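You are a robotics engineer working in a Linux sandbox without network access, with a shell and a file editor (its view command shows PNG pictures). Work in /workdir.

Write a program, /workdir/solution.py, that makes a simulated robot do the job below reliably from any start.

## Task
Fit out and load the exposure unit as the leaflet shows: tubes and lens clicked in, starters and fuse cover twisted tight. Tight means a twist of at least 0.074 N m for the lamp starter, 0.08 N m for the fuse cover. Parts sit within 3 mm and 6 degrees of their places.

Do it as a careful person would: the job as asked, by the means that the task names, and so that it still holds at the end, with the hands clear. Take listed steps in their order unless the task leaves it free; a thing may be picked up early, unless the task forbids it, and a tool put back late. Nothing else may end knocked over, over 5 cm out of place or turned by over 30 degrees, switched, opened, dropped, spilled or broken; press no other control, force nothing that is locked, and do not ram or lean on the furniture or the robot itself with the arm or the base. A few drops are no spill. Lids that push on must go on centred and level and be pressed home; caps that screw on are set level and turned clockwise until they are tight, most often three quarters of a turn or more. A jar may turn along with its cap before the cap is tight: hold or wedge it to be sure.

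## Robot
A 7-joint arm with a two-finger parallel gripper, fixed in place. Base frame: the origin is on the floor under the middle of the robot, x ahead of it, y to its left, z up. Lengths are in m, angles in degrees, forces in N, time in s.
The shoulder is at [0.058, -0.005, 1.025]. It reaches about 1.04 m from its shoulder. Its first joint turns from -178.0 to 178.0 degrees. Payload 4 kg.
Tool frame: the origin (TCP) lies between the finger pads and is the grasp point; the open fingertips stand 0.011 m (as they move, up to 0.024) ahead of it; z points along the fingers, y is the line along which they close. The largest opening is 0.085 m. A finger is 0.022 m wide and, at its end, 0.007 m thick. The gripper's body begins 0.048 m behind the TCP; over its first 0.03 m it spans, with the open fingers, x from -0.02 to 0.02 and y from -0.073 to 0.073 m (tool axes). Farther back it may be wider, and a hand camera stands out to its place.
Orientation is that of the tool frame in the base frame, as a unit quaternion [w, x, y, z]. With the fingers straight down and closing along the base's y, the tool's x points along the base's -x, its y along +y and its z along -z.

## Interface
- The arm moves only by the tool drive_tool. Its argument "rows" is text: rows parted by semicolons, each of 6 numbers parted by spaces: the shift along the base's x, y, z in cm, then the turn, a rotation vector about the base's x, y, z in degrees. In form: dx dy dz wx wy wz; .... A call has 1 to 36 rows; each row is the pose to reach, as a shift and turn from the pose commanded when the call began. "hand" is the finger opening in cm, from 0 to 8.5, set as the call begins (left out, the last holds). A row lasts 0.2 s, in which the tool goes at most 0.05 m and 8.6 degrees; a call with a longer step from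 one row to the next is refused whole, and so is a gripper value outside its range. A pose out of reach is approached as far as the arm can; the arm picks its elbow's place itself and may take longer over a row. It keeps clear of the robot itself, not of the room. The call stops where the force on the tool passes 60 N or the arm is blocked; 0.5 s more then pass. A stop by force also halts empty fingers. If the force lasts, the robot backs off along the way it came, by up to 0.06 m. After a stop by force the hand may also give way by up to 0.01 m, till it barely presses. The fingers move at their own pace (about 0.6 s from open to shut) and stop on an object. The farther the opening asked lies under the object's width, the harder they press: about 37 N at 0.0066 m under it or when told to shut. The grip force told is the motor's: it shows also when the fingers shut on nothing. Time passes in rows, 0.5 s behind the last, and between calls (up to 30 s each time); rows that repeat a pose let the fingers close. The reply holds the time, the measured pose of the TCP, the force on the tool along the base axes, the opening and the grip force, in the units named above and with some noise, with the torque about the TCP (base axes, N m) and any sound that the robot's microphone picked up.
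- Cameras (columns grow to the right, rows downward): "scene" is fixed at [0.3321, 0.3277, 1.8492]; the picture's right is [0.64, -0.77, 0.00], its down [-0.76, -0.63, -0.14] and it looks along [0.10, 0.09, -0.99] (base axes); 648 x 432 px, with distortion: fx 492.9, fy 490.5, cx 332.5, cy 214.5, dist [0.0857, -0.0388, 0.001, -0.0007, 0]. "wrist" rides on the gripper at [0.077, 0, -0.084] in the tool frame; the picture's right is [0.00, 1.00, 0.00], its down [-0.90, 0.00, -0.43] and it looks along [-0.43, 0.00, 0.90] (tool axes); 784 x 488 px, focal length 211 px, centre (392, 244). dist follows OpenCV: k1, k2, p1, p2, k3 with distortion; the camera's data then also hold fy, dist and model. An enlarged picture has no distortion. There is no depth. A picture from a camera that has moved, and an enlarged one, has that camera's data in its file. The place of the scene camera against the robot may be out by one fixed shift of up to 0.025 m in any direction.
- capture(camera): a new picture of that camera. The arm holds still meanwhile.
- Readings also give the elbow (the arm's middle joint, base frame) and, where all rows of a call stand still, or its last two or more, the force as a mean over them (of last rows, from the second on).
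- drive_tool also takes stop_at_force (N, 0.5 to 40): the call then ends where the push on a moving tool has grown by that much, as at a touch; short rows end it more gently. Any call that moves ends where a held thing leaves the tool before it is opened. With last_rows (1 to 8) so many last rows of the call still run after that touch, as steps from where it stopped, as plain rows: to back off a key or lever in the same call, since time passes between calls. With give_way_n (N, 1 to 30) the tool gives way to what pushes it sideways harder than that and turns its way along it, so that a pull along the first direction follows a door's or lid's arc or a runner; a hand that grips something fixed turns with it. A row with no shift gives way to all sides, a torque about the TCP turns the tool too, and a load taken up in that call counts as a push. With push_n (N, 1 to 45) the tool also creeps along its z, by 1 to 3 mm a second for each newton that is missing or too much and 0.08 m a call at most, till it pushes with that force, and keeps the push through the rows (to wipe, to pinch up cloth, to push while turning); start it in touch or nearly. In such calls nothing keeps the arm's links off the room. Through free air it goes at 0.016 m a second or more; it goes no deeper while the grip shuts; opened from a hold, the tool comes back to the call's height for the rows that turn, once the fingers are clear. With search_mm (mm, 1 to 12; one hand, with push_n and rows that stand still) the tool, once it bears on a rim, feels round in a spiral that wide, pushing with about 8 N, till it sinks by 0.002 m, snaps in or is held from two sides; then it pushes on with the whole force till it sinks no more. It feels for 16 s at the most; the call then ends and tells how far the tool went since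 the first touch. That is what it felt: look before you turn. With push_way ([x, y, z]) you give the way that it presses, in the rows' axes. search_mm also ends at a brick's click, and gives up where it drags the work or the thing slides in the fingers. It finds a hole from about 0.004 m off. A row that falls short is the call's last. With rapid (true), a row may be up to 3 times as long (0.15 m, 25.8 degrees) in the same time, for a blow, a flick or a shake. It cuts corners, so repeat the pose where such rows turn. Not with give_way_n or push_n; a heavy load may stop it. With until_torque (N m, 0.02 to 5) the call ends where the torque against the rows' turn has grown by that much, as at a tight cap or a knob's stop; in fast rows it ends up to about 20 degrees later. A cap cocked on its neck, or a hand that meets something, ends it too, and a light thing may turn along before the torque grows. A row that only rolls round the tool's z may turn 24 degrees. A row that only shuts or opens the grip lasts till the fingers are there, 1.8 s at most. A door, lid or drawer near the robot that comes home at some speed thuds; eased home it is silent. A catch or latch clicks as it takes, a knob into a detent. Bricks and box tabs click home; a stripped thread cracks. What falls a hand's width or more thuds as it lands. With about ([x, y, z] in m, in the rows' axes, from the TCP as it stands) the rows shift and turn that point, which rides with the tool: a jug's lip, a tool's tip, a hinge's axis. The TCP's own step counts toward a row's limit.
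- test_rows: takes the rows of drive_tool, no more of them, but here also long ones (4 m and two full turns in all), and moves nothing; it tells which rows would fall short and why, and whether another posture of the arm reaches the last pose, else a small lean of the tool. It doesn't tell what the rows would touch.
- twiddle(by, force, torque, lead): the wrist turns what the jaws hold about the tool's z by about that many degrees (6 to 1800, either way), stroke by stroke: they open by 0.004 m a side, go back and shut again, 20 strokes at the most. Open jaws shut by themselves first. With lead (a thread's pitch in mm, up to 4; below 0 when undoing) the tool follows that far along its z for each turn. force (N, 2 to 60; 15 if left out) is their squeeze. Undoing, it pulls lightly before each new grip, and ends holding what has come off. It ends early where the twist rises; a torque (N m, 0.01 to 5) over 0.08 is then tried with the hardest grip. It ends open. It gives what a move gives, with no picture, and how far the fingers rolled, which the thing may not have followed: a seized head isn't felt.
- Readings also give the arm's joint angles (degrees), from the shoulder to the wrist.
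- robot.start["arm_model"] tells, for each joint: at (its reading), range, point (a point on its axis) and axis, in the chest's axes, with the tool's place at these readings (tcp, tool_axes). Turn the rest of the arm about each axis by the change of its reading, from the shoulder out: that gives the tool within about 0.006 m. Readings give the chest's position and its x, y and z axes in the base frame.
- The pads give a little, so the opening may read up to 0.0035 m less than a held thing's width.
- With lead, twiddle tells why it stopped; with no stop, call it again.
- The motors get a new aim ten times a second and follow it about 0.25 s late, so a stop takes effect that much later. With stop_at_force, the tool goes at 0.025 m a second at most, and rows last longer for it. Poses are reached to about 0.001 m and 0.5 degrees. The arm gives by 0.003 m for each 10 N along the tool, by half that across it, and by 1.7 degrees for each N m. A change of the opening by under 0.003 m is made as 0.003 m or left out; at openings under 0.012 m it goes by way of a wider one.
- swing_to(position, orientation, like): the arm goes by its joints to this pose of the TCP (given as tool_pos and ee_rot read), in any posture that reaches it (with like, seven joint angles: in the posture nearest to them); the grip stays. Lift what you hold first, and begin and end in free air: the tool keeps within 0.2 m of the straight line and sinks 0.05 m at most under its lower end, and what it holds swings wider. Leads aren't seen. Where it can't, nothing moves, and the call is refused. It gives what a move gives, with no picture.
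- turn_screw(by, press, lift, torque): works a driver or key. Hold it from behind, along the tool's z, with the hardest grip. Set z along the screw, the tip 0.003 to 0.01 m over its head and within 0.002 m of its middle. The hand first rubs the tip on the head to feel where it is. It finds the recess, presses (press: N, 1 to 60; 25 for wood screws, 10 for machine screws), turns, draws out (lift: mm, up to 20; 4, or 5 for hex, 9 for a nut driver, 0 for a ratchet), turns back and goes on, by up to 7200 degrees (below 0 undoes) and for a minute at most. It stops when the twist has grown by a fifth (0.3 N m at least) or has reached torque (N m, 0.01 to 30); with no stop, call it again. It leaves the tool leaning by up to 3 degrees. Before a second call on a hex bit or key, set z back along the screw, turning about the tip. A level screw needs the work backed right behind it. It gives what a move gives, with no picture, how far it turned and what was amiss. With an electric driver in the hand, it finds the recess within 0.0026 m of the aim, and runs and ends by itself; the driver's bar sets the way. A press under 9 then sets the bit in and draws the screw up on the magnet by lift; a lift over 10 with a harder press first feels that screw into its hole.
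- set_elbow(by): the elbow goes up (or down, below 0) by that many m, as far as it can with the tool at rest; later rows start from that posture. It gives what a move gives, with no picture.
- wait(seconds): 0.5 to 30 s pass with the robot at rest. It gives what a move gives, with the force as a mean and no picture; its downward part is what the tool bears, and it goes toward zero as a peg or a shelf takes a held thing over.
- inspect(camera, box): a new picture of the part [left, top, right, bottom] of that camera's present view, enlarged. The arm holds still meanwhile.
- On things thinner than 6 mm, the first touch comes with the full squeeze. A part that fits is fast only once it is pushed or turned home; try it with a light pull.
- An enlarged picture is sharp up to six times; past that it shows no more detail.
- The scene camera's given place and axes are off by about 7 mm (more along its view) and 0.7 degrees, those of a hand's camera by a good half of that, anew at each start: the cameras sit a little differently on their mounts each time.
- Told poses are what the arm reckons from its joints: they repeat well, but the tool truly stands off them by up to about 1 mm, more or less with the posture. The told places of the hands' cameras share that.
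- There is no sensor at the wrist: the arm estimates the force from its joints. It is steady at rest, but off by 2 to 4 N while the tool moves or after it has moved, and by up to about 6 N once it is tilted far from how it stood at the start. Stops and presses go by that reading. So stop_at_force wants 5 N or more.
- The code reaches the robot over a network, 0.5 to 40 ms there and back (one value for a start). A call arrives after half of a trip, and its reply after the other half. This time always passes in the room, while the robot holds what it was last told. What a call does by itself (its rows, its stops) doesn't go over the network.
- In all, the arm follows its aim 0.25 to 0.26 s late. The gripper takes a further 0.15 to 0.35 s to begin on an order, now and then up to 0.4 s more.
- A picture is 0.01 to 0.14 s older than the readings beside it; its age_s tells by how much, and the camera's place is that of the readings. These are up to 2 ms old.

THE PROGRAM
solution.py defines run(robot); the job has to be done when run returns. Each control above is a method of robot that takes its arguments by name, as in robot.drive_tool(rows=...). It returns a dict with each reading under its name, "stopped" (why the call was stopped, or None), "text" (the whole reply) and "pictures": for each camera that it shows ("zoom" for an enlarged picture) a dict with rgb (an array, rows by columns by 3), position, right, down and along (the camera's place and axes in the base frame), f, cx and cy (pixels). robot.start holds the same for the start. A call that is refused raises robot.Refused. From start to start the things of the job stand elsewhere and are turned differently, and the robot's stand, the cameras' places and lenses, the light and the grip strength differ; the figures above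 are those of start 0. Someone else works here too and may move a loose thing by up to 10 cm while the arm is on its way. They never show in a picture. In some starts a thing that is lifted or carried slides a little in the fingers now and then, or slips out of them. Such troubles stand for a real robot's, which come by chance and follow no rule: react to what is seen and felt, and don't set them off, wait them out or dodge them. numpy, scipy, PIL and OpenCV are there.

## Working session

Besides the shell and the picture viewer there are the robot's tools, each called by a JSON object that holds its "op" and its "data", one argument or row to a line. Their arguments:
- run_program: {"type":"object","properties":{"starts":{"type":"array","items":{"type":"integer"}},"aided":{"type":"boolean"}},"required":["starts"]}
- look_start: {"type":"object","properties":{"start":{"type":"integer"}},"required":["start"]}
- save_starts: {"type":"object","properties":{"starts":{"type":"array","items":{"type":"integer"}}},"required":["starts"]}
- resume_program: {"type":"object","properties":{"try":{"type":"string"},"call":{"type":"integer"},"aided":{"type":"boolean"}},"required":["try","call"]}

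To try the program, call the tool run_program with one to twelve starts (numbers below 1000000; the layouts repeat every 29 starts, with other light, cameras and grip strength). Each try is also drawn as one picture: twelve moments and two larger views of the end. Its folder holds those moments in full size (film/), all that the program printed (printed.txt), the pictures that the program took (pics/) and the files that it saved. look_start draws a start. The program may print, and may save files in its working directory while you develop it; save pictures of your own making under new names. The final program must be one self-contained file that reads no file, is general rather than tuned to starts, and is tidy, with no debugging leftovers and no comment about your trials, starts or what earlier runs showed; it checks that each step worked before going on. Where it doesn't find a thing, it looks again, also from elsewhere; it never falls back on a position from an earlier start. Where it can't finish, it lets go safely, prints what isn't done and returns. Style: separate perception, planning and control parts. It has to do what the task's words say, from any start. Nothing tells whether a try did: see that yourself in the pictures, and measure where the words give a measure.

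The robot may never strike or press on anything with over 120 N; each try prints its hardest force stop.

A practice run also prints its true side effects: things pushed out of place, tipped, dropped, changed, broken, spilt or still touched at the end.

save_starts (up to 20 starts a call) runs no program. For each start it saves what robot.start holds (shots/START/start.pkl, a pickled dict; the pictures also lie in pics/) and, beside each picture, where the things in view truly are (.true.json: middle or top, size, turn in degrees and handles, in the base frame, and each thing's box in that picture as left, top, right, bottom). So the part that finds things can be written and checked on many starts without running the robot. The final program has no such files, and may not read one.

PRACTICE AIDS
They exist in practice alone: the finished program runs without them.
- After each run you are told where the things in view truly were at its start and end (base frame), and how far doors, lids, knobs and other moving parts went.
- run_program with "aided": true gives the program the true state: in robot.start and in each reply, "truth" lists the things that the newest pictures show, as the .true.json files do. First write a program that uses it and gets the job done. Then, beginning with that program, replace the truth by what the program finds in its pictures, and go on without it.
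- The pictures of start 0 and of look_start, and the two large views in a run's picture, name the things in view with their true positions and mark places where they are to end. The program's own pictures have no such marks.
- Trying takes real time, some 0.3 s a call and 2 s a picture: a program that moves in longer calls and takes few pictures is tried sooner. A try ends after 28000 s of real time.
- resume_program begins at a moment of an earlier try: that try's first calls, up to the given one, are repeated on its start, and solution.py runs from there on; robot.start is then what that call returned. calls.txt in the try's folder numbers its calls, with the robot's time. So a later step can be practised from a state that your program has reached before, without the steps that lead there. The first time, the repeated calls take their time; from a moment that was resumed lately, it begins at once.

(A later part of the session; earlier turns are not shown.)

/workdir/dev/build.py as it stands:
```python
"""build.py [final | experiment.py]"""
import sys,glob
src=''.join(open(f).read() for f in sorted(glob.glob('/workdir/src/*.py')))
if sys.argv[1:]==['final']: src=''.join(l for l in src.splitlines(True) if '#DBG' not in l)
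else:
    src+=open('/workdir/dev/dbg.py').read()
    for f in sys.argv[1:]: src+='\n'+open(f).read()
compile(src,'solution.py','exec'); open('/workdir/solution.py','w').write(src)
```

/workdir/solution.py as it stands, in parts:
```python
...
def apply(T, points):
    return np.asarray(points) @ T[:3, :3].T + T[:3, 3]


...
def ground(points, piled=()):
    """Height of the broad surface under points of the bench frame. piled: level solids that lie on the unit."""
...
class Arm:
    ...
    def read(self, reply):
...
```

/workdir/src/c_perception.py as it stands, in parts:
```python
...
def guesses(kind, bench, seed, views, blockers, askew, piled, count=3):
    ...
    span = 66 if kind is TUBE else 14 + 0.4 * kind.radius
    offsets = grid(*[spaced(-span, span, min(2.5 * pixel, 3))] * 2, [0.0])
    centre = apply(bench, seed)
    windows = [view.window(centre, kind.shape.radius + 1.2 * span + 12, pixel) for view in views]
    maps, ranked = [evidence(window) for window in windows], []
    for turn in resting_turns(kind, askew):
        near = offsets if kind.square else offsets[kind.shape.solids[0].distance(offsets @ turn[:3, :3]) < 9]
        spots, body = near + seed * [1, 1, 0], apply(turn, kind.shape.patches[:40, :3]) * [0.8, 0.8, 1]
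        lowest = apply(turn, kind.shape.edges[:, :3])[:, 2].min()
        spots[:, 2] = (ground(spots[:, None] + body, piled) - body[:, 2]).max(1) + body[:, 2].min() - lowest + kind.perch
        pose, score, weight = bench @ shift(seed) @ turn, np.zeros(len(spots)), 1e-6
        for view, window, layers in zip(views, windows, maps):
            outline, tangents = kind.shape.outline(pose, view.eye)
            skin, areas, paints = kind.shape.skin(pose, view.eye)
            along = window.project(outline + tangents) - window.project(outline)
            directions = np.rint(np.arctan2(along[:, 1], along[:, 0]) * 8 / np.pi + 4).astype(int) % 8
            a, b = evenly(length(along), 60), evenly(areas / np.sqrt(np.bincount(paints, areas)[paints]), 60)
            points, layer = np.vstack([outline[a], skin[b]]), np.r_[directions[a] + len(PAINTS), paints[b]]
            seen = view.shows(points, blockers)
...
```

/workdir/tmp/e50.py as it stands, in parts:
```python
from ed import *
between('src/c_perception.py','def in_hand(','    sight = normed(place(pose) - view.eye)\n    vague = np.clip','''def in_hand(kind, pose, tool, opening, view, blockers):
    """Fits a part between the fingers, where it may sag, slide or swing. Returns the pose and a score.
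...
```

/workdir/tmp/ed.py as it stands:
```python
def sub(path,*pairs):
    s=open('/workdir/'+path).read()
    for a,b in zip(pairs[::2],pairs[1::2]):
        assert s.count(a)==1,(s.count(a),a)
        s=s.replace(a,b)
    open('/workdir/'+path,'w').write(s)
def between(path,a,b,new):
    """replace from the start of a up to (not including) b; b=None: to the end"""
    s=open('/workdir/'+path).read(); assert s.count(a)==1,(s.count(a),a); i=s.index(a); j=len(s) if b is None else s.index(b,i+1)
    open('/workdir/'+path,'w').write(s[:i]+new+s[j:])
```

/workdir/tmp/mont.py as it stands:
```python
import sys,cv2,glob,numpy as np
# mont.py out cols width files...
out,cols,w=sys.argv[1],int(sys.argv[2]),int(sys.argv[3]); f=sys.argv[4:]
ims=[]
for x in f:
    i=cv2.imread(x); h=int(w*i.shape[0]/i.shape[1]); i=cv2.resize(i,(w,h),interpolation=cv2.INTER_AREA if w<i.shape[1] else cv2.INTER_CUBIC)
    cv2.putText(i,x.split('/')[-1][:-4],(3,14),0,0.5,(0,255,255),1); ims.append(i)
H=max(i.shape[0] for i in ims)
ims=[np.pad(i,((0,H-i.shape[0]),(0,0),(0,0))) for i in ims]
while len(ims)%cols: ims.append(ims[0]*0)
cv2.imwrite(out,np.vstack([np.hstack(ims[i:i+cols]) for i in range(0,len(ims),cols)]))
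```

```bash
cd /workdir/tmp; cat > e52.py <<'E'
from ed import *
sub('src/c_perception.py', """        lowest = apply(turn, kind.shape.edges[:, :3])[:, 2].min()
        spots[:, 2] = (ground(spots[:, None] + body, piled) - body[:, 2]).max(1) + body[:, 2].min() - lowest + kind.perch
""", """        rise = body[:, 2].min() - apply(turn, kind.shape.edges[:, :3])[:, 2].min() + kind.perch
        spots[:, 2] = (ground(spots[:, None] + body, piled) - body[:, 2]).max(1) + rise
""")
E
python e52.py; cd ..; python dev/build.py final; awk 'length>120' solution.py; python dev/build.py; python -c "import ast;ast.parse(open('solution.py').read())"; cat dev/dbg.py; cat dev/L
```

```text
import json as _json, time as _time, pickle as _pickle, traceback as _tb
np.set_printoptions(precision=2,suppress=True,linewidth=200,legacy='1.25')
_S=dict(call=0,pic=0,truth=None,shots=[],w=None,log=[],setbacks=[],t=0)
_KN={'lamp tube':TUBE,'lamp starter':STARTER,'cartridge fuse':FUSE,'pilot lens':LENS,'fuse cover':COVER,'glass top':GLASS,'coated screen':SCREEN,'pressure pad':PAD,'ring weight':RING}
def DEBUG(*a): pass
def _p(*a):
    if 'f' not in _S: _S['f']=open('log.txt','w',buffering=1)
    print(*a,file=_S['f'])
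def _b(T):
    w=_S['w']
    return T if w is None or w.world is None else inverse(w.world.bench)@T
def LOG(arm,reply):
    _S['call']+=1; _S['t']=reply['t']
    extra=[l for l in reply['text'].split('\n') if l.split(':')[0] not in ('t','tool_pos','ee_rot','wrist_force','wrist_torque','gripper_width','gripper_force','joint angles','elbow','chest position','chest axes',"joints allow a turn about the tool's z of",'mean force','stops so far')]
    _p('      #%d t%.0f'%(_S['call']-1,reply['t']),place(_b(arm.tool)).round(1),'F',arm.force.round(1),'T',arm.torque.round(3).tolist(),'w%.1f g%.0f'%(arm.opening,reply['gripper_force']),np.round(reply['joint angles']).astype(int),*extra)
def SHOT(w,reply):
    _S['call']+=1; _S['pic']+=1; _S['truth']=reply.get('truth'); _S['w']=w
    _p('      #%d pic %d'%(_S['call']-1,_S['pic']-1))
    _S['shots'].append(dict(call=_S['call']-1,tool=w.arm.tool,opening=w.arm.opening,mount=w.mount,tint=w.tint,bench=w.world and w.world.bench,truth=_S['truth'],
        things=[(t.kind.name,t.pose,bool(t.seat),t is w.held) for t in (w.world.things if w.world else [])],grip=w.grip))
def DUMP(): _pickle.dump(_S['shots'],open('shots.pkl','wb'))
def TRUE(kind,pose,truth=None):
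    l=[t for t in (truth or _S['truth'] or []) if _KN.get(t['name']) is kind]
    if not l: return ''
    t=min(l,key=lambda t:length(np.array(t['centre'])*1000-place(pose))); B=_S['w'].world.bench
    return 'err %s true tilt %s yaw %.0f'%(((place(pose)-np.array(t['centre'])*1000)@B[:3,:3]).round(1),t['tilt'],wrapped(t['yaw']-heading(B[:3,0])))
def _fmt(a):
    if isinstance(a,Thing):
        T=_b(a.pose); return '<%s %s ax %s s%.2f %s>'%(a.kind.name.split()[-1],place(T).round(1),T[:3,2].round(2) if not a.kind.square else '%.1f/%.1f'%(angle(T[:3,2],Z),wrapped(heading(T[:3,0]),90)),a.score,TRUE(a.kind,a.pose))
    if isinstance(a,Move):
        return 'move %s cost %.1f tilt %d->%d goal %s %s grip %s q7 %d->%d'%(a.thing.kind.name,a.cost,tilt(a.start@a.grip),tilt(a.goal@a.grip),place(_b(a.goal)).round(),'seat' if a.seat else 'stage',place(a.grip).round(1),posture(a.start@a.grip)[1][6],posture(a.goal@a.grip)[1][6])
    if isinstance(a,Scout):
        tr=[t for s in _S['shots'][::-1][:14] for t in s['truth'] or []]; old=_S['truth']; _S['truth']=tr
        r=''.join('\n   '+_fmt(t) for t in a.world.things if not t.seat); _S['truth']=old; return r
    if isinstance(a,np.ndarray) and a.shape==(4,4): return '%s yaw %.2f'%(place(a).round(1),heading(a[:3,0]))
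    if isinstance(a,list) and a and isinstance(a[0],float): return str(np.array(a))
    if isinstance(a,list): return ' '.join(map(_fmt,a))
    if isinstance(a,float): return '%.2f'%a
    return str(a)
def NOTE(*a):
    if a[0]=='SETBACK': _S['setbacks'].append('#%d %s'%(_S['call'],a[1]))
    _p('*','[%.0f]'%_time.process_time(),*map(_fmt,a))
_run=run
def run(robot):
    try: (globals().get('experiment') or _run)(robot)
    except Exception: _p(_tb.format_exc()); print(_tb.format_exc()[-500:])
    finally:
        DUMP(); w=_S["w"]
        if w is None: return
        print('fitted',sum(bool(t.seat) for t in w.world.things),'calls',_S['call'],'pics',_S['pic'],'cpu %.0f'%_time.process_time(),'|','; '.join(_S['setbacks'])[:600])
#!/bin/bash
# L run from to : compact log between calls ; notes only with N=1
f=$(ls -d /workdir/runs/$1 | tail -1)/log.txt
awk -v a=${2:-0} -v b=${3:-99999} -v n=${N:-0} '/^ +#[0-9]+/{c=substr($1,2)+0; if(n)next} c>=a&&c<=b{sub(/^ +#/,"#"); if(n)printf "#%d ",c; print}' $f | sed -E 's/ +/ /g; s/\[ /[/g; s/ \]/]/g; s/the force on the tool changed by as much as was asked/FORCE/; s/\* \[[0-9]+\]/*/' | cut -c1-${W:-230}
```

{"op": "run_program", "data": {
  "starts": [137,141,200,201,202,203,204,205,206,207]
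}}

```text
start 137: the program ran to its end; ended at 1152 s after 652 calls; force stops 0; side effects: none; picture: runs/032_start137/film.png
truly, at the start (base frame, m): ring weight middle [0.526, 0.359, 0.76], turned -25.0 degrees; ring weight middle [0.556, 0.469, 0.757], turned 9.0 degrees; cartridge fuse middle [0.47, 0.207, 0.771], turned 55.0 degrees; glass top middle [0.679, 0.315, 0.768], turned -90.0 degrees; coated screen middle [0.696, -0.275, 0.765], turned -90.0 degrees; pressure pad middle [0.499, -0.38, 0.789], turned 0.0 degrees; lamp tube middle [0.527, 0.095, 0.764], turned -90.0 degrees; lamp tube middle [0.527, -0.075, 0.764], turned -90.0 degrees; lamp tube middle [0.48, 0.095, 0.764], turned -90.0 degrees; lamp tube middle [0.48, -0.075, 0.764], turned -90.0 degrees; lamp starter middle [0.631, -0.387, 0.763], turned 10.0 degrees; lamp starter middle [0.546, -0.248, 0.769], turned -90.0 degrees; lamp starter middle [0.619, -0.169, 0.763], turned -4.0 degrees; lamp starter middle [0.478, -0.261, 0.763], turned 3.0 degrees; fuse cover middle [0.643, 0.448, 0.767], turned -20.0 degrees; pilot lens middle [0.676, 0.191, 0.762], turned 101.0 degrees
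truly, at the end (base frame, m): ring weight middle [0.668, 0.061, 0.842], turned -42.0 degrees; ring weight middle [0.667, 0.061, 0.858], turned -46.0 degrees; glass top middle [0.667, 0.062, 0.808], turned -90.0 degrees; coated screen middle [0.668, 0.061, 0.816], turned -1.0 degrees; pressure pad middle [0.668, 0.061, 0.843], turned 0.0 degrees; lamp starter middle [0.691, -0.12, 0.817], turned 75.0 degrees; lamp starter middle [0.741, -0.12, 0.817], turned -77.0 degrees; lamp starter middle [0.741, -0.07, 0.817], turned 168.0 degrees; lamp starter middle [0.691, -0.07, 0.817], turned -69.0 degrees; fuse cover middle [0.616, -0.075, 0.83], turned -60.0 degrees; pilot lens middle [0.591, -0.124, 0.81], turned 105.0 degrees; lamp case middle [0.666, 0.01, 0.788], turned -90.0 degrees; lamp board middle [0.621, 0.01, 0.753], turned -90.0 degrees; exposure leaflet middle [0.92, -0.051, 0.873], turned -93.0 degrees
fitted 16 calls 653 pics 189 cpu 79 | #244 the lamp starter does not go in

start 141: the program ran to its end; ended at 1201 s after 685 calls; force stops 0; side effects: none; picture: runs/032_start141/film.png
truly, at the start (base frame, m): ring weight middle [0.181, 0.453, 0.757], turned -72.0 degrees; ring weight middle [0.057, 0.613, 0.76], turned -42.0 degrees; cartridge fuse middle [0.221, 0.494, 0.771], turned -150.0 degrees; glass top middle [0.293, 0.668, 0.768], turned -45.0 degrees; coated screen middle [0.722, 0.262, 0.765], turned -45.0 degrees; pressure pad middle [0.716, 0.005, 0.787], turned -68.0 degrees; lamp tube middle [0.33, 0.413, 0.764], turned 135.0 degrees; lamp tube middle [0.461, 0.284, 0.764], turned -45.0 degrees; lamp tube middle [0.307, 0.371, 0.764], turned -45.0 degrees; lamp tube middle [0.428, 0.251, 0.764], turned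 -45.0 degrees; lamp starter middle [0.783, 0.137, 0.763], turned 144.0 degrees; lamp starter middle [0.59, 0.1, 0.763], turned -96.0 degrees; lamp starter middle [0.554, 0.233, 0.763], turned 131.0 degrees; lamp starter middle [0.511, 0.148, 0.763], turned -143.0 degrees; fuse cover middle [0.17, 0.724, 0.767], turned 46.0 degrees; pilot lens middle [0.062, 0.708, 0.75], turned 168.0 degrees
truly, at the end (base frame, m): ring weight middle [0.463, 0.48, 0.858], turned 0.0 degrees; ring weight middle [0.463, 0.479, 0.842], turned 152.0 degrees; glass top middle [0.463, 0.479, 0.808], turned -45.0 degrees; coated screen middle [0.464, 0.48, 0.816], turned 45.0 degrees; pressure pad middle [0.463, 0.479, 0.843], turned -45.0 degrees; lamp starter middle [0.609, 0.369, 0.817], turned 116.0 degrees; lamp starter middle [0.644, 0.404, 0.817], turned -178.0 degrees; lamp starter middle [0.609, 0.439, 0.817], turned 58.0 degrees; lamp starter middle [0.573, 0.404, 0.817], turned 123.0 degrees; fuse cover middle [0.524, 0.347, 0.83], turned 0.0 degrees; pilot lens middle [0.541, 0.295, 0.81], turned -28.0 degrees; lamp case middle [0.499, 0.443, 0.788], turned -45.0 degrees; lamp board middle [0.467, 0.411, 0.753], turned -45.0 degrees; exposure leaflet middle [0.661, 0.641, 0.873], turned -40.0 degrees
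fitted 16 calls 686 pics 196 cpu 78 |

start 200: the program ran to its end; ended at 1176 s after 671 calls; force stops 0; side effects: none; picture: runs/032_start200/film.png
truly, at the start (base frame, m): ring weight middle [0.1, 0.441, 0.76], turned -172.0 degrees; ring weight middle [0.155, 0.54, 0.756], turned 33.0 degrees; cartridge fuse middle [0.24, 0.409, 0.771], turned 48.0 degrees; glass top middle [0.328, 0.491, 0.768], turned -45.0 degrees; coated screen middle [0.757, 0.086, 0.765], turned -45.0 degrees; pressure pad middle [0.69, -0.133, 0.789], turned -136.0 degrees; lamp tube middle [0.376, 0.227, 0.764], turned -45.0 degrees; lamp tube middle [0.496, 0.107, 0.764], turned -45.0 degrees; lamp tube middle [0.343, 0.194, 0.764], turned -45.0 degrees; lamp tube middle [0.463, 0.074, 0.764], turned -45.0 degrees; lamp starter middle [0.542, -0.021, 0.762], turned 130.0 degrees; lamp starter middle [0.671, -0.009, 0.762], turned 111.0 degrees; lamp starter middle [0.597, -0.069, 0.763], turned 87.0 degrees; lamp starter middle [0.795, -0.058, 0.763], turned 46.0 degrees; fuse cover middle [0.192, 0.315, 0.767], turned -168.0 degrees; pilot lens middle [0.252, 0.361, 0.762], turned -139.0 degrees
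truly, at the end (base frame, m): ring weight middle [0.5, 0.301, 0.842], turned 100.0 degrees; ring weight middle [0.5, 0.301, 0.858], turned -133.0 degrees; glass top middle [0.5, 0.302, 0.808], turned -45.0 degrees; coated screen middle [0.5, 0.302, 0.816], turned -45.0 degrees; pressure pad middle [0.5, 0.301, 0.843], turned -135.0 degrees; lamp starter middle [0.645, 0.191, 0.817], turned -69.0 degrees; lamp starter middle [0.61, 0.227, 0.817], turned -141.0 degrees; lamp starter middle [0.68, 0.227, 0.817], turned 131.0 degrees; lamp starter middle [0.645, 0.262, 0.817], turned 74.0 degrees; fuse cover middle [0.56, 0.17, 0.83], turned -180.0 degrees; pilot lens middle [0.577, 0.118, 0.81], turned 156.0 degrees; lamp case middle [0.535, 0.266, 0.788], turned -45.0 degrees; lamp board middle [0.503, 0.234, 0.753], turned -45.0 degrees; exposure leaflet middle [0.681, 0.472, 0.873], turned -44.0 degrees
fitted 16 calls 672 pics 194 cpu 79 |

start 201: the program ran to its end; ended at 1086 s after 621 calls; force stops 0; side effects: none; picture: runs/032_start201/film.png
truly, at the start (base frame, m): ring weight middle [0.144, 0.414, 0.756], turned -125.0 degrees; ring weight middle [0.092, 0.464, 0.756], turned -39.0 degrees; cartridge fuse middle [0.252, 0.31, 0.759], turned -22.0 degrees; glass top middle [0.328, 0.561, 0.768], turned -45.0 degrees; coated screen middle [0.757, 0.156, 0.765], turned -45.0 degrees; pressure pad middle [0.702, -0.049, 0.789], turned -68.0 degrees; lamp tube middle [0.376, 0.298, 0.764], turned -45.0 degrees; lamp tube middle [0.496, 0.178, 0.764], turned -45.0 degrees; lamp tube middle [0.343, 0.265, 0.764], turned -45.0 degrees; lamp tube middle [0.463, 0.145, 0.764], turned -45.0 degrees; lamp starter middle [0.547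, -0.007, 0.751], turned -126.0 degrees; lamp starter middle [0.795, 0.009, 0.763], turned -12.0 degrees; lamp starter middle [0.653, 0.091, 0.763], turned -13.0 degrees; lamp starter middle [0.588, 0.091, 0.763], turned 144.0 degrees; fuse cover middle [0.408, 0.466, 0.767], turned -134.0 degrees; pilot lens middle [0.173, 0.497, 0.762], turned -160.0 degrees
truly, at the end (base frame, m): ring weight middle [0.499, 0.374, 0.842], turned -125.0 degrees; ring weight middle [0.499, 0.373, 0.858], turned -173.0 degrees; glass top middle [0.499, 0.373, 0.808], turned -46.0 degrees; coated screen middle [0.499, 0.373, 0.816], turned -45.0 degrees; pressure pad middle [0.499, 0.373, 0.843], turned -45.0 degrees; lamp starter middle [0.644, 0.333, 0.817], turned -59.0 degrees; lamp starter middle [0.644, 0.262, 0.817], turned -85.0 degrees; lamp starter middle [0.609, 0.297, 0.817], turned -64.0 degrees; lamp starter middle [0.68, 0.297, 0.817], turned -59.0 degrees; fuse cover middle [0.559, 0.241, 0.83], turned 135.0 degrees; pilot lens middle [0.576, 0.189, 0.81], turned 83.0 degrees; lamp case middle [0.535, 0.336, 0.788], turned -45.0 degrees; lamp board middle [0.503, 0.305, 0.753], turned -45.0 degrees; exposure leaflet middle [0.747, 0.5, 0.873], turned -37.0 degrees
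fitted 16 calls 622 pics 179 cpu 77 |

start 202: the program ran to its end; ended at 1151 s after 651 calls; force stops 0; side effects: none; picture: runs/032_start202/film.png
truly, at the start (base frame, m): ring weight middle [0.188, 0.547, 0.76], turned -151.0 degrees; ring weight middle [0.087, 0.651, 0.76], turned -87.0 degrees; cartridge fuse middle [0.139, 0.688, 0.771], turned -146.0 degrees; glass top middle [0.293, 0.668, 0.768], turned -45.0 degrees; coated screen middle [0.781, 0.26, 0.765], turned 119.0 degrees; pressure pad middle [0.687, 0.058, 0.789], turned -37.0 degrees; lamp tube middle [0.341, 0.404, 0.764], turned -45.0 degrees; lamp tube middle [0.461, 0.284, 0.764], turned -45.0 degrees; lamp tube middle [0.307, 0.371, 0.764], turned -45.0 degrees; lamp tube middle [0.428, 0.251, 0.764], turned -45.0 degrees; lamp starter middle [0.599, 0.101, 0.762], turned 54.0 degrees; lamp starter middle [0.597, 0.175, 0.769], turned -45.0 degrees; lamp starter middle [0.526, 0.197, 0.762], turned -40.0 degrees; lamp starter middle [0.458, 0.163, 0.75], turned -125.0 degrees; fuse cover middle [0.214, 0.442, 0.767], turned -31.0 degrees; pilot lens middle [0.049, 0.6, 0.762], turned -120.0 degrees
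truly, at the end (base frame, m): ring weight middle [0.464, 0.48, 0.858], turned 74.0 degrees; ring weight middle [0.464, 0.48, 0.842], turned -14.0 degrees; glass top middle [0.465, 0.48, 0.808], turned -45.0 degrees; coated screen middle [0.465, 0.48, 0.816], turned -135.0 degrees; pressure pad middle [0.464, 0.48, 0.843], turned -45.0 degrees; lamp starter middle [0.609, 0.369, 0.817], turned 174.0 degrees; lamp starter middle [0.645, 0.404, 0.817], turned -15.0 degrees; lamp starter middle [0.609, 0.44, 0.817], turned 109.0 degrees; lamp starter middle [0.574, 0.404, 0.817], turned 80.0 degrees; fuse cover middle [0.525, 0.348, 0.83], turned 45.0 degrees; pilot lens middle [0.542, 0.295, 0.81], turned -151.0 degrees; lamp case middle [0.5, 0.443, 0.788], turned -45.0 degrees; lamp board middle [0.468, 0.411, 0.753], turned -45.0 degrees; exposure leaflet middle [0.676, 0.624, 0.873], turned -50.0 degrees
fitted 16 calls 652 pics 190 cpu 85 | #368 the lamp starter has moved

start 203: the program ran to its end; ended at 1143 s after 662 calls; force stops 0; side effects: none; picture: runs/032_start203/film.png
truly, at the start (base frame, m): ring weight middle [0.252, 0.635, 0.76], turned 35.0 degrees; ring weight middle [0.154, 0.679, 0.76], turned -150.0 degrees; cartridge fuse middle [0.251, 0.527, 0.759], turned 53.0 degrees; glass top middle [0.363, 0.738, 0.768], turned -45.0 degrees; coated screen middle [0.793, 0.333, 0.765], turned -45.0 degrees; pressure pad middle [0.767, 0.093, 0.789], turned 159.0 degrees; lamp tube middle [0.411, 0.475, 0.764], turned -45.0 degrees; lamp tube middle [0.531, 0.355, 0.764], turned -45.0 degrees; lamp tube middle [0.378, 0.442, 0.764], turned -45.0 degrees; lamp tube middle [0.448, 0.287, 0.748], turned -49.0 degrees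; lamp starter middle [0.615, 0.278, 0.762], turned 21.0 degrees; lamp starter middle [0.744, 0.236, 0.763], turned -11.0 degrees; lamp starter middle [0.69, 0.275, 0.763], turned 11.0 degrees; lamp starter middle [0.605, 0.144, 0.757], turned -136.0 degrees; fuse cover middle [0.224, 0.572, 0.767], turned 50.0 degrees; pilot lens middle [0.317, 0.603, 0.762], turned 173.0 degrees
truly, at the end (base frame, m): ring weight middle [0.535, 0.55, 0.858], turned 6.0 degrees; ring weight middle [0.535, 0.55, 0.842], turned 169.0 degrees; glass top middle [0.534, 0.549, 0.808], turned -45.0 degrees; coated screen middle [0.535, 0.55, 0.816], turned -45.0 degrees; pressure pad middle [0.535, 0.55, 0.843], turned -135.0 degrees; lamp starter middle [0.644, 0.474, 0.817], turned -100.0 degrees; lamp starter middle [0.715, 0.473, 0.817], turned -149.0 degrees; lamp starter middle [0.679, 0.438, 0.817], turned -154.0 degrees; lamp starter middle [0.68, 0.509, 0.817], turned 121.0 degrees; fuse cover middle [0.594, 0.417, 0.83], turned 105.0 degrees; pilot lens middle [0.611, 0.365, 0.81], turned -136.0 degrees; lamp case middle [0.57, 0.513, 0.788], turned -45.0 degrees; lamp board middle [0.538, 0.482, 0.753], turned -45.0 degrees; exposure leaflet middle [0.739, 0.683, 0.873], turned -45.0 degrees
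fitted 16 calls 663 pics 191 cpu 83 | #418 the pilot lens has moved

start 204: the program ran to its end; ended at 1123 s after 633 calls; force stops 0; side effects: none; picture: runs/032_start204/film.png
truly, at the start (base frame, m): ring weight middle [0.165, 0.57, 0.76], turned 140.0 degrees; ring weight middle [0.11, 0.622, 0.76], turned -134.0 degrees; cartridge fuse middle [0.283, 0.526, 0.771], turned -162.0 degrees; glass top middle [0.328, 0.703, 0.768], turned -45.0 degrees; coated screen middle [0.81, 0.308, 0.765], turned 52.0 degrees; pressure pad middle [0.709, 0.071, 0.789], turned -148.0 degrees; lamp tube middle [0.216, 0.626, 0.76], turned 123.0 degrees; lamp tube middle [0.496, 0.319, 0.764], turned -45.0 degrees; lamp tube middle [0.343, 0.406, 0.764], turned -45.0 degrees; lamp tube middle [0.463, 0.286, 0.764], turned -45.0 degrees; lamp starter middle [0.783, 0.164, 0.763], turned 31.0 degrees; lamp starter middle [0.641, 0.195, 0.763], turned -16.0 degrees; lamp starter middle [0.518, 0.152, 0.75], turned -143.0 degrees; lamp starter middle [0.633, 0.315, 0.763], turned 47.0 degrees; fuse cover middle [0.262, 0.479, 0.767], turned -169.0 degrees; pilot lens middle [0.201, 0.52, 0.762], turned 133.0 degrees
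truly, at the end (base frame, m): ring weight middle [0.499, 0.514, 0.842], turned 67.0 degrees; ring weight middle [0.499, 0.515, 0.858], turned 96.0 degrees; glass top middle [0.499, 0.514, 0.808], turned -45.0 degrees; coated screen middle [0.499, 0.514, 0.816], turned 45.0 degrees; pressure pad middle [0.499, 0.514, 0.843], turned -45.0 degrees; lamp starter middle [0.68, 0.439, 0.817], turned 59.0 degrees; lamp starter middle [0.609, 0.439, 0.817], turned 2.0 degrees; lamp starter middle [0.645, 0.404, 0.817], turned 77.0 degrees; lamp starter middle [0.645, 0.475, 0.817], turned -81.0 degrees; fuse cover middle [0.56, 0.383, 0.83], turned -75.0 degrees; pilot lens middle [0.577, 0.33, 0.81], turned 32.0 degrees; lamp case middle [0.535, 0.478, 0.788], turned -45.0 degrees; lamp board middle [0.503, 0.446, 0.753], turned -45.0 degrees
fitted 16 calls 634 pics 182 cpu 81 |

start 205: the program ran to its end; ended at 1253 s after 714 calls; force stops 0; side effects: none; picture: runs/032_start205/film.png
truly, at the start (base frame, m): ring weight middle [0.183, 0.491, 0.76], turned -58.0 degrees; ring weight middle [0.077, 0.602, 0.756], turned 49.0 degrees; cartridge fuse middle [0.234, 0.537, 0.771], turned -152.0 degrees; glass top middle [0.328, 0.632, 0.768], turned -45.0 degrees; coated screen middle [0.811, 0.23, 0.765], turned 40.0 degrees; pressure pad middle [0.728, 0.019, 0.789], turned 44.0 degrees; lamp tube middle [0.376, 0.369, 0.764], turned -45.0 degrees; lamp tube middle [0.496, 0.249, 0.764], turned -45.0 degrees; lamp tube middle [0.343, 0.336, 0.764], turned -45.0 degrees; lamp tube middle [0.463, 0.215, 0.764], turned -45.0 degrees; lamp starter middle [0.632, 0.116, 0.763], turned 33.0 degrees; lamp starter middle [0.657, 0.172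, 0.763], turned 80.0 degrees; lamp starter middle [0.55, 0.054, 0.75], turned -128.0 degrees; lamp starter middle [0.619, 0.052, 0.763], turned 120.0 degrees; fuse cover middle [0.222, 0.395, 0.753], turned 140.0 degrees; pilot lens middle [0.274, 0.49, 0.762], turned 66.0 degrees
truly, at the end (base frame, m): ring weight middle [0.499, 0.445, 0.842], turned -131.0 degrees; ring weight middle [0.5, 0.446, 0.858], turned 18.0 degrees; glass top middle [0.5, 0.444, 0.808], turned -45.0 degrees; coated screen middle [0.499, 0.445, 0.816], turned 135.0 degrees; pressure pad middle [0.499, 0.445, 0.843], turned 45.0 degrees; lamp starter middle [0.645, 0.334, 0.817], turned -14.0 degrees; lamp starter middle [0.68, 0.369, 0.817], turned 168.0 degrees; lamp starter middle [0.61, 0.369, 0.817], turned 76.0 degrees; lamp starter middle [0.645, 0.404, 0.817], turned -106.0 degrees; fuse cover middle [0.56, 0.312, 0.83], turned -16.0 degrees; pilot lens middle [0.577, 0.26, 0.81], turned 59.0 degrees; lamp case middle [0.535, 0.408, 0.788], turned -45.0 degrees; lamp board middle [0.503, 0.376, 0.753], turned -45.0 degrees; exposure leaflet middle [0.701, 0.583, 0.873], turned -46.0 degrees
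fitted 16 calls 715 pics 208 cpu 80 | #398 the lamp starter has moved

start 206: the program ran to its end; ended at 1089 s after 645 calls; force stops 0; side effects: none; picture: runs/032_start206/film.png
truly, at the start (base frame, m): ring weight middle [0.051, 0.577, 0.756], turned -47.0 degrees; ring weight middle [0.121, 0.622, 0.76], turned 129.0 degrees; cartridge fuse middle [0.18, 0.745, 0.771], turned -137.0 degrees; glass top middle [0.293, 0.668, 0.768], turned -45.0 degrees; coated screen middle [0.722, 0.262, 0.765], turned -45.0 degrees; pressure pad middle [0.653, 0.047, 0.789], turned 157.0 degrees; lamp tube middle [0.341, 0.404, 0.764], turned -45.0 degrees; lamp tube middle [0.461, 0.284, 0.764], turned -45.0 degrees; lamp tube middle [0.307, 0.371, 0.764], turned -45.0 degrees; lamp tube middle [0.428, 0.251, 0.764], turned -45.0 degrees; lamp starter middle [0.584, 0.253, 0.763], turned 44.0 degrees; lamp starter middle [0.499, 0.188, 0.763], turned 130.0 degrees; lamp starter middle [0.762, 0.135, 0.763], turned 44.0 degrees; lamp starter middle [0.525, 0.146, 0.763], turned -35.0 degrees; fuse cover middle [0.229, 0.462, 0.767], turned -45.0 degrees; pilot lens middle [0.189, 0.504, 0.762], turned 117.0 degrees
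truly, at the end (base frame, m): ring weight middle [0.463, 0.48, 0.858], turned -119.0 degrees; ring weight middle [0.464, 0.481, 0.842], turned -2.0 degrees; glass top middle [0.464, 0.479, 0.808], turned -45.0 degrees; coated screen middle [0.464, 0.48, 0.816], turned 45.0 degrees; pressure pad middle [0.464, 0.48, 0.843], turned -135.0 degrees; lamp starter middle [0.644, 0.404, 0.817], turned 145.0 degrees; lamp starter middle [0.609, 0.368, 0.817], turned -35.0 degrees; lamp starter middle [0.609, 0.439, 0.817], turned -84.0 degrees; lamp starter middle [0.574, 0.404, 0.817], turned 35.0 degrees; fuse cover middle [0.524, 0.347, 0.83], turned -60.0 degrees; pilot lens middle [0.541, 0.295, 0.81], turned 150.0 degrees; lamp case middle [0.5, 0.443, 0.788], turned -45.0 degrees; lamp board middle [0.468, 0.411, 0.753], turned -45.0 degrees; exposure leaflet middle [0.684, 0.627, 0.873], turned -46.0 degrees
fitted 16 calls 646 pics 194 cpu 75 | #578 the ring weight has moved

start 207: the program ran to its end; ended at 1111 s after 636 calls; force stops 0; side effects: none; picture: runs/032_start207/film.png
truly, at the start (base frame, m): ring weight middle [0.185, 0.522, 0.76], turned -137.0 degrees; ring weight middle [0.121, 0.564, 0.76], turned 32.0 degrees; cartridge fuse middle [0.317, 0.433, 0.771], turned -36.0 degrees; glass top middle [0.328, 0.632, 0.768], turned -45.0 degrees; coated screen middle [0.757, 0.227, 0.765], turned -45.0 degrees; pressure pad middle [0.743, -0.038, 0.788], turned -161.0 degrees; lamp tube middle [0.376, 0.369, 0.764], turned -45.0 degrees; lamp tube middle [0.496, 0.249, 0.764], turned -45.0 degrees; lamp tube middle [0.343, 0.336, 0.764], turned -45.0 degrees; lamp tube middle [0.463, 0.215, 0.764], turned -45.0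 degrees; lamp starter middle [0.592, 0.062, 0.762], turned 108.0 degrees; lamp starter middle [0.543, 0.158, 0.762], turned -6.0 degrees; lamp starter middle [0.834, 0.131, 0.763], turned -54.0 degrees; lamp starter middle [0.566, 0.09, 0.763], turned -51.0 degrees; fuse cover middle [0.264, 0.427, 0.767], turned -45.0 degrees; pilot lens middle [0.116, 0.71, 0.75], turned 46.0 degrees
truly, at the end (base frame, m): ring weight middle [0.499, 0.445, 0.842], turned -32.0 degrees; ring weight middle [0.5, 0.444, 0.858], turned -104.0 degrees; glass top middle [0.499, 0.444, 0.808], turned -45.0 degrees; coated screen middle [0.499, 0.443, 0.816], turned -45.0 degrees; pressure pad middle [0.499, 0.444, 0.843], turned -135.0 degrees; lamp starter middle [0.68, 0.368, 0.817], turned 121.0 degrees; lamp starter middle [0.644, 0.333, 0.817], turned -173.0 degrees; lamp starter middle [0.644, 0.404, 0.817], turned -122.0 degrees; lamp starter middle [0.609, 0.368, 0.817], turned 4.0 degrees; fuse cover middle [0.559, 0.312, 0.83], turned 59.0 degrees; pilot lens middle [0.576, 0.26, 0.81], turned 117.0 degrees; lamp case middle [0.535, 0.407, 0.788], turned -45.0 degrees; lamp board middle [0.503, 0.376, 0.753], turned -45.0 degrees
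fitted 16 calls 637 pics 183 cpu 71 |
```

```bash
cd /workdir; ls runs | tail -12; ls runs/032_start205; for r in runs/032_start*; do echo "== $r"; grep -c "SEAT" $r/log.txt; grep -E "pressed|searched|posture reset|rolling|clearing" $r/log.txt | cut -c1-140 | head -8; done
```

```text
031_start144
031_start164
032_start137
032_start141
032_start200
032_start201
032_start202
032_start203
032_start204
032_start205
032_start206
032_start207
calls.txt
film
film.png
log.txt
pics
printed.txt
shots.pkl
solution.py
== runs/032_start137
16
* [48] searched 5.67
* [62] searched -0.25
* [62] pressed True [-7.3  0.5 26. ]
== runs/032_start141
16
* [37] pressed True [-4.7 -6.  24.8]
== runs/032_start200
16
* [29] pressed True [-6.4 -5.9 25. ]
* [39] pressed True [-6.8 -1.4 26.6]
* [57] searched 1.50
* [64] pressed True [-8.4 -2.  30.8]
== runs/032_start201
16
* [37] pressed True [-5.6 -3.9 23.7]
== runs/032_start202
16
* [38] pressed True [-4.3 -5.1 24.7]
* [41] pressed True [-5.6 -7.6 24.9]
* [55] rolling [-5.15 -7.38  0.  ] [-10.3  -14.76   0.  ]
* [70] pressed True [-8.7 -6.7 32.3]
== runs/032_start203
16
* [40] pressed True [-5.5 -8.3 25.4]
* [65] pressed True [-10.6  -3.1  24.2]
== runs/032_start204
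16
* [39] pressed True [-8.3 -5.4 25.3]
* [64] pressed True [-7.7 -4.8 25.6]
== runs/032_start205
16
* [33] pressed True [-3.  -2.3 25.1]
* [40] pressed True [-6.8 -5.4 24.1]
== runs/032_start206
16
* [32] pressed True [-4.9 -6.7 25.6]
== runs/032_start207
16
* [58] pressed True [-6.3 -3.5 25.1]
```

View /workdir/runs/032_start205/film.png

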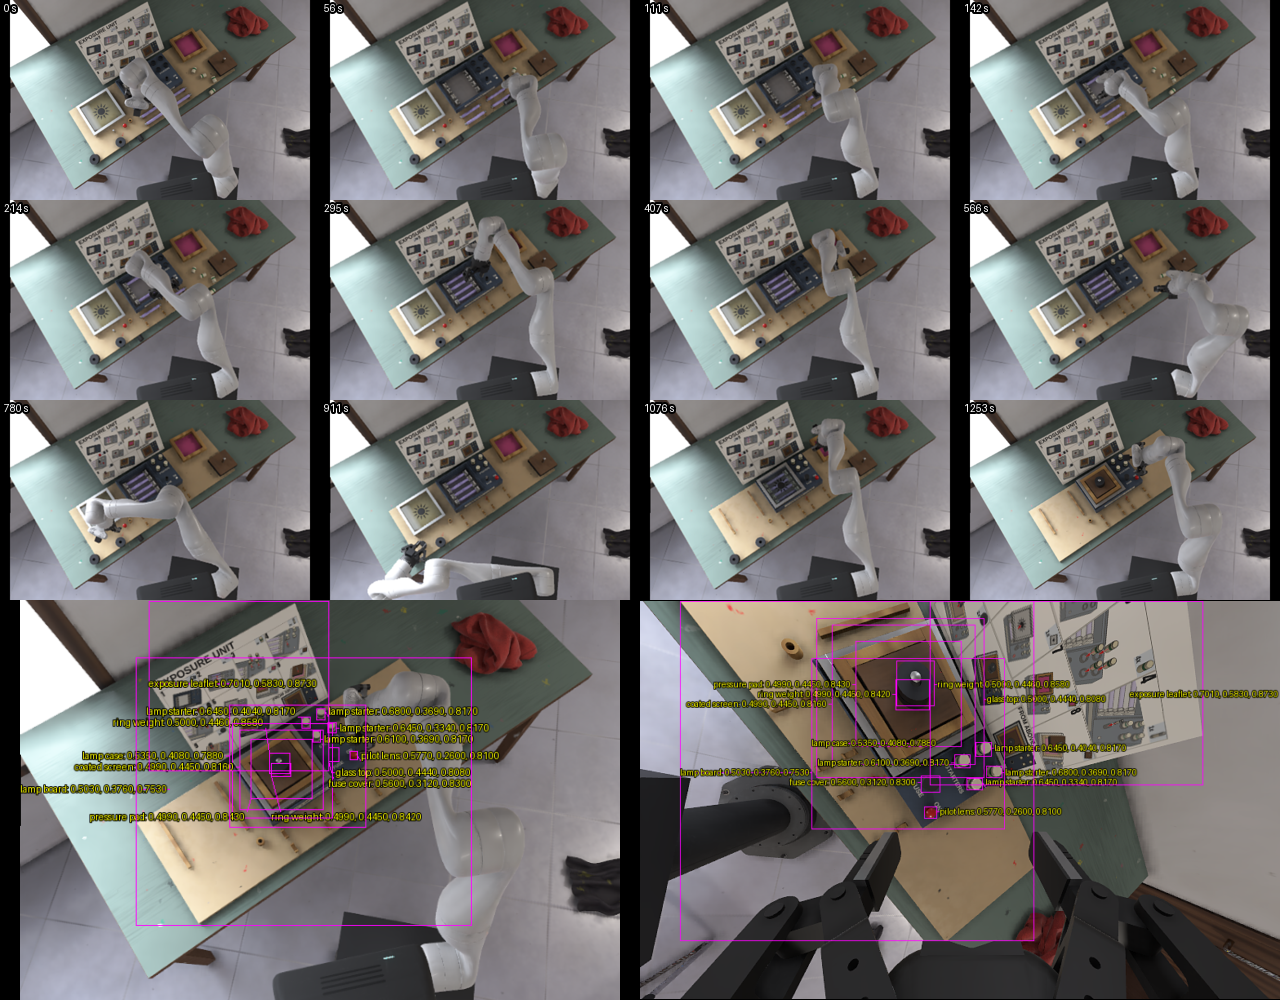

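```bash
cd /workdir; for r in runs/032_start*; do echo -n "$(basename $r): "; awk '/SEAT/{if(last!="")printf "%s ",last; last=""; k=$0} /turned/{last=$NF} END{print last}' $r/log.txt; done; grep -E "turned" runs/032_start205/log.txt | cut -c1-160; ls tmp/*.png | head -50; ls *.md 2>/dev/null
```

```text
032_start137: 0.22 0.40 0.19 0.51 0.30 
032_start141: 0.28 0.25 0.34 0.29 0.46 
032_start200: 0.27 0.27 0.37 0.38 0.43 
032_start201: 0.20 0.34 0.31 0.37 0.24 
032_start202: 0.19 0.32 0.34 0.29 0.29 
032_start203: 0.33 0.14 0.25 0.28 0.29 
032_start204: 0.21 0.09 0.42 0.13 0.29 
032_start205: 0.26 0.27 0.24 0.32 0.36 
032_start206: 0.29 0.25 0.24 0.29 0.56 
032_start207: 0.26 0.11 0.31 0.36 0.32 
* [45] turned 150 160 20 [0.08 0.15 0.22 0.09] 0.26
* [50] turned 150 160 15 [0.15 0.2  0.15 0.08] 0.27
* [53] turned 150 220 75 [0.14 0.37 0.21 0.19] 0.24
* [59] turned 150 220 75 [0.23 0.38 0.19 0.18] 0.32
* [67] turned 295 295 60 [-0.03] -0.03
* [67] turned 590 295 295 [0.] 0.08
* [67] turned 780 200 200 [0.3  0.32 0.35 0.27] 0.36
tmp/a.png
tmp/b.png
tmp/m.png
tmp/m2.png
tmp/sheet.png
```

```bash
cd /workdir; grep -E "turned" runs/032_start204/log.txt runs/032_start207/log.txt runs/032_start203/log.txt | cut -c1-160
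```

```text
runs/032_start204/log.txt:* [46] turned 115 115 35 [0.17 0.26 0.17 0.17] 0.21
runs/032_start204/log.txt:* [51] turned 120 120 40 [0.13 0.22 0.23 0.26] 0.09
runs/032_start204/log.txt:* [54] turned 150 160 15 [0.22 0.27 0.15 0.19] 0.42
runs/032_start204/log.txt:* [59] turned 150 170 35 [0.15 0.19 0.25 0.38] 0.13
runs/032_start204/log.txt:* [67] turned 295 295 95 [0.11] 0.26
runs/032_start204/log.txt:* [67] turned 590 295 295 [-0.03] -0.10
runs/032_start204/log.txt:* [67] turned 780 200 200 [0.18 0.17 0.25 0.15] 0.29
runs/032_start207/log.txt:* [43] turned 140 140 20 [0.31 0.39 0.23 0.4 ] 0.26
runs/032_start207/log.txt:* [48] turned 150 150 35 [0.23 0.37 0.38 0.32] 0.11
runs/032_start207/log.txt:* [51] turned 150 225 70 [0.31 0.33 0.35 0.24] 0.31
runs/032_start207/log.txt:* [54] turned 150 250 45 [0.5  0.45 0.44 0.55] 0.36
runs/032_start207/log.txt:* [60] turned 295 295 75 [0.18] 0.01
runs/032_start207/log.txt:* [60] turned 590 295 295 [0.17] 0.00
runs/032_start207/log.txt:* [60] turned 780 200 200 [0.31 0.32 0.52 0.48] 0.32
runs/032_start203/log.txt:* [48] turned 70 70 20 [-0.02] 0.06
runs/032_start203/log.txt:* [48] turned 150 90 90 [0.27 0.62 0.35 0.11] 0.33
runs/032_start203/log.txt:* [51] turned 95 95 25 [0.09 0.12 0.16 0.38] 0.25
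runs/032_start203/log.txt:* [51] turned 155 70 70 [0.17 0.33 0.37 0.13] 0.14
runs/032_start203/log.txt:* [54] turned 115 115 35 [0.23 0.32 0.43 0.25] 0.25
runs/032_start203/log.txt:* [59] turned 130 130 45 [0.33 0.28 0.23 0.42] 0.28
runs/032_start203/log.txt:* [67] turned 290 290 80 [0.07] 0.00
runs/032_start203/log.txt:* [67] turned 580 290 290 [0.13] -0.05
runs/032_start203/log.txt:* [67] turned 780 210 210 [0.52 0.24 0.25 0.47] 0.29
```

```bash
cd /workdir; ls runs | head -12; for d in runs/001* runs/002*; do echo $d; ls $d/pics | grep png | head -20; done
```

```text
002_start1
004_start11
005_start11
006_start8
007_start8
008_start12
009_start10
010_start0
010_start1
011_start11
011_start14
011_start17
runs/001*
runs/002_start1
000_scene.png
000_wrist.pngls: cannot access 'runs/001*/pics': No such file or directory
```

```bash
cd /workdir; for d in runs/004* runs/005* runs/006* runs/007* ; do echo $d; ls $d/pics | grep png | tr '\n' ' '; echo; done; ls . shots | head -80 | tr '\n' ' '
```

```text
runs/004_start11
000_scene.png 000_wrist.png 001_zoom.png 002_zoom.png 003_zoom.png 004_zoom.png 005_zoom.png 
runs/005_start11
000_scene.png 000_wrist.png 002_zoom.png 004_zoom.png 005_zoom.png 008_zoom.png 010_zoom.png 012_zoom.png 015_zoom.png 018_zoom.png 022_zoom.png 025_zoom.png 029_zoom.png 032_zoom.png 036_zoom.png 039_zoom.png 043_zoom.png 046_zoom.png 050_zoom.png 053_zoom.png 057_zoom.png 060_zoom.png 064_zoom.png 
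runs/006_start8
000_scene.png 000_wrist.png 003_zoom.png 007_zoom.png 009_zoom.png 011_zoom.png 014_zoom.png 016_zoom.png 018_zoom.png 021_zoom.png 024_zoom.png 026_zoom.png 028_zoom.png 031_zoom.png 033_zoom.png 035_zoom.png 038_zoom.png 040_zoom.png 042_zoom.png 045_zoom.png 047_zoom.png 049_zoom.png 052_zoom.png 054_zoom.png 057_zoom.png 059_zoom.png 062_zoom.png 064_zoom.png 066_zoom.png 069_zoom.png 071_zoom.png 073_zoom.png 076_zoom.png 078_zoom.png 083_zoom.png 084_wrist.png 086_zoom.png 087_wrist.png 090_zoom.png 092_zoom.png 
runs/007_start8
000_scene.png 000_wrist.png 003_zoom.png 011_zoom.png 018_zoom.png 031_zoom.png 035_zoom.png 043_zoom.png 050_zoom.png 063_zoom.png 
.: NOTES.md dev pics runs shots solution.py src start0 tmp  shots: 0 1 10 11 12 13 14 15 16 17 18 19 2 20 21 22 23 24 25 26 27 28 29 3 30 31 32 33 34 35 36 37 38 39 4 5 6 7 8 9 
```

```bash
cd /workdir; python tmp/mont.py tmp/m.png 3 520 runs/004_start11/pics/00[1-5]_zoom.png runs/005_start11/pics/00[2458]_zoom.png; ls -la tmp/m.png; ls pics | head
```

```text
-rw-r--r-- 1 agent agent 2362554 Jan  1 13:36 tmp/m.png
```

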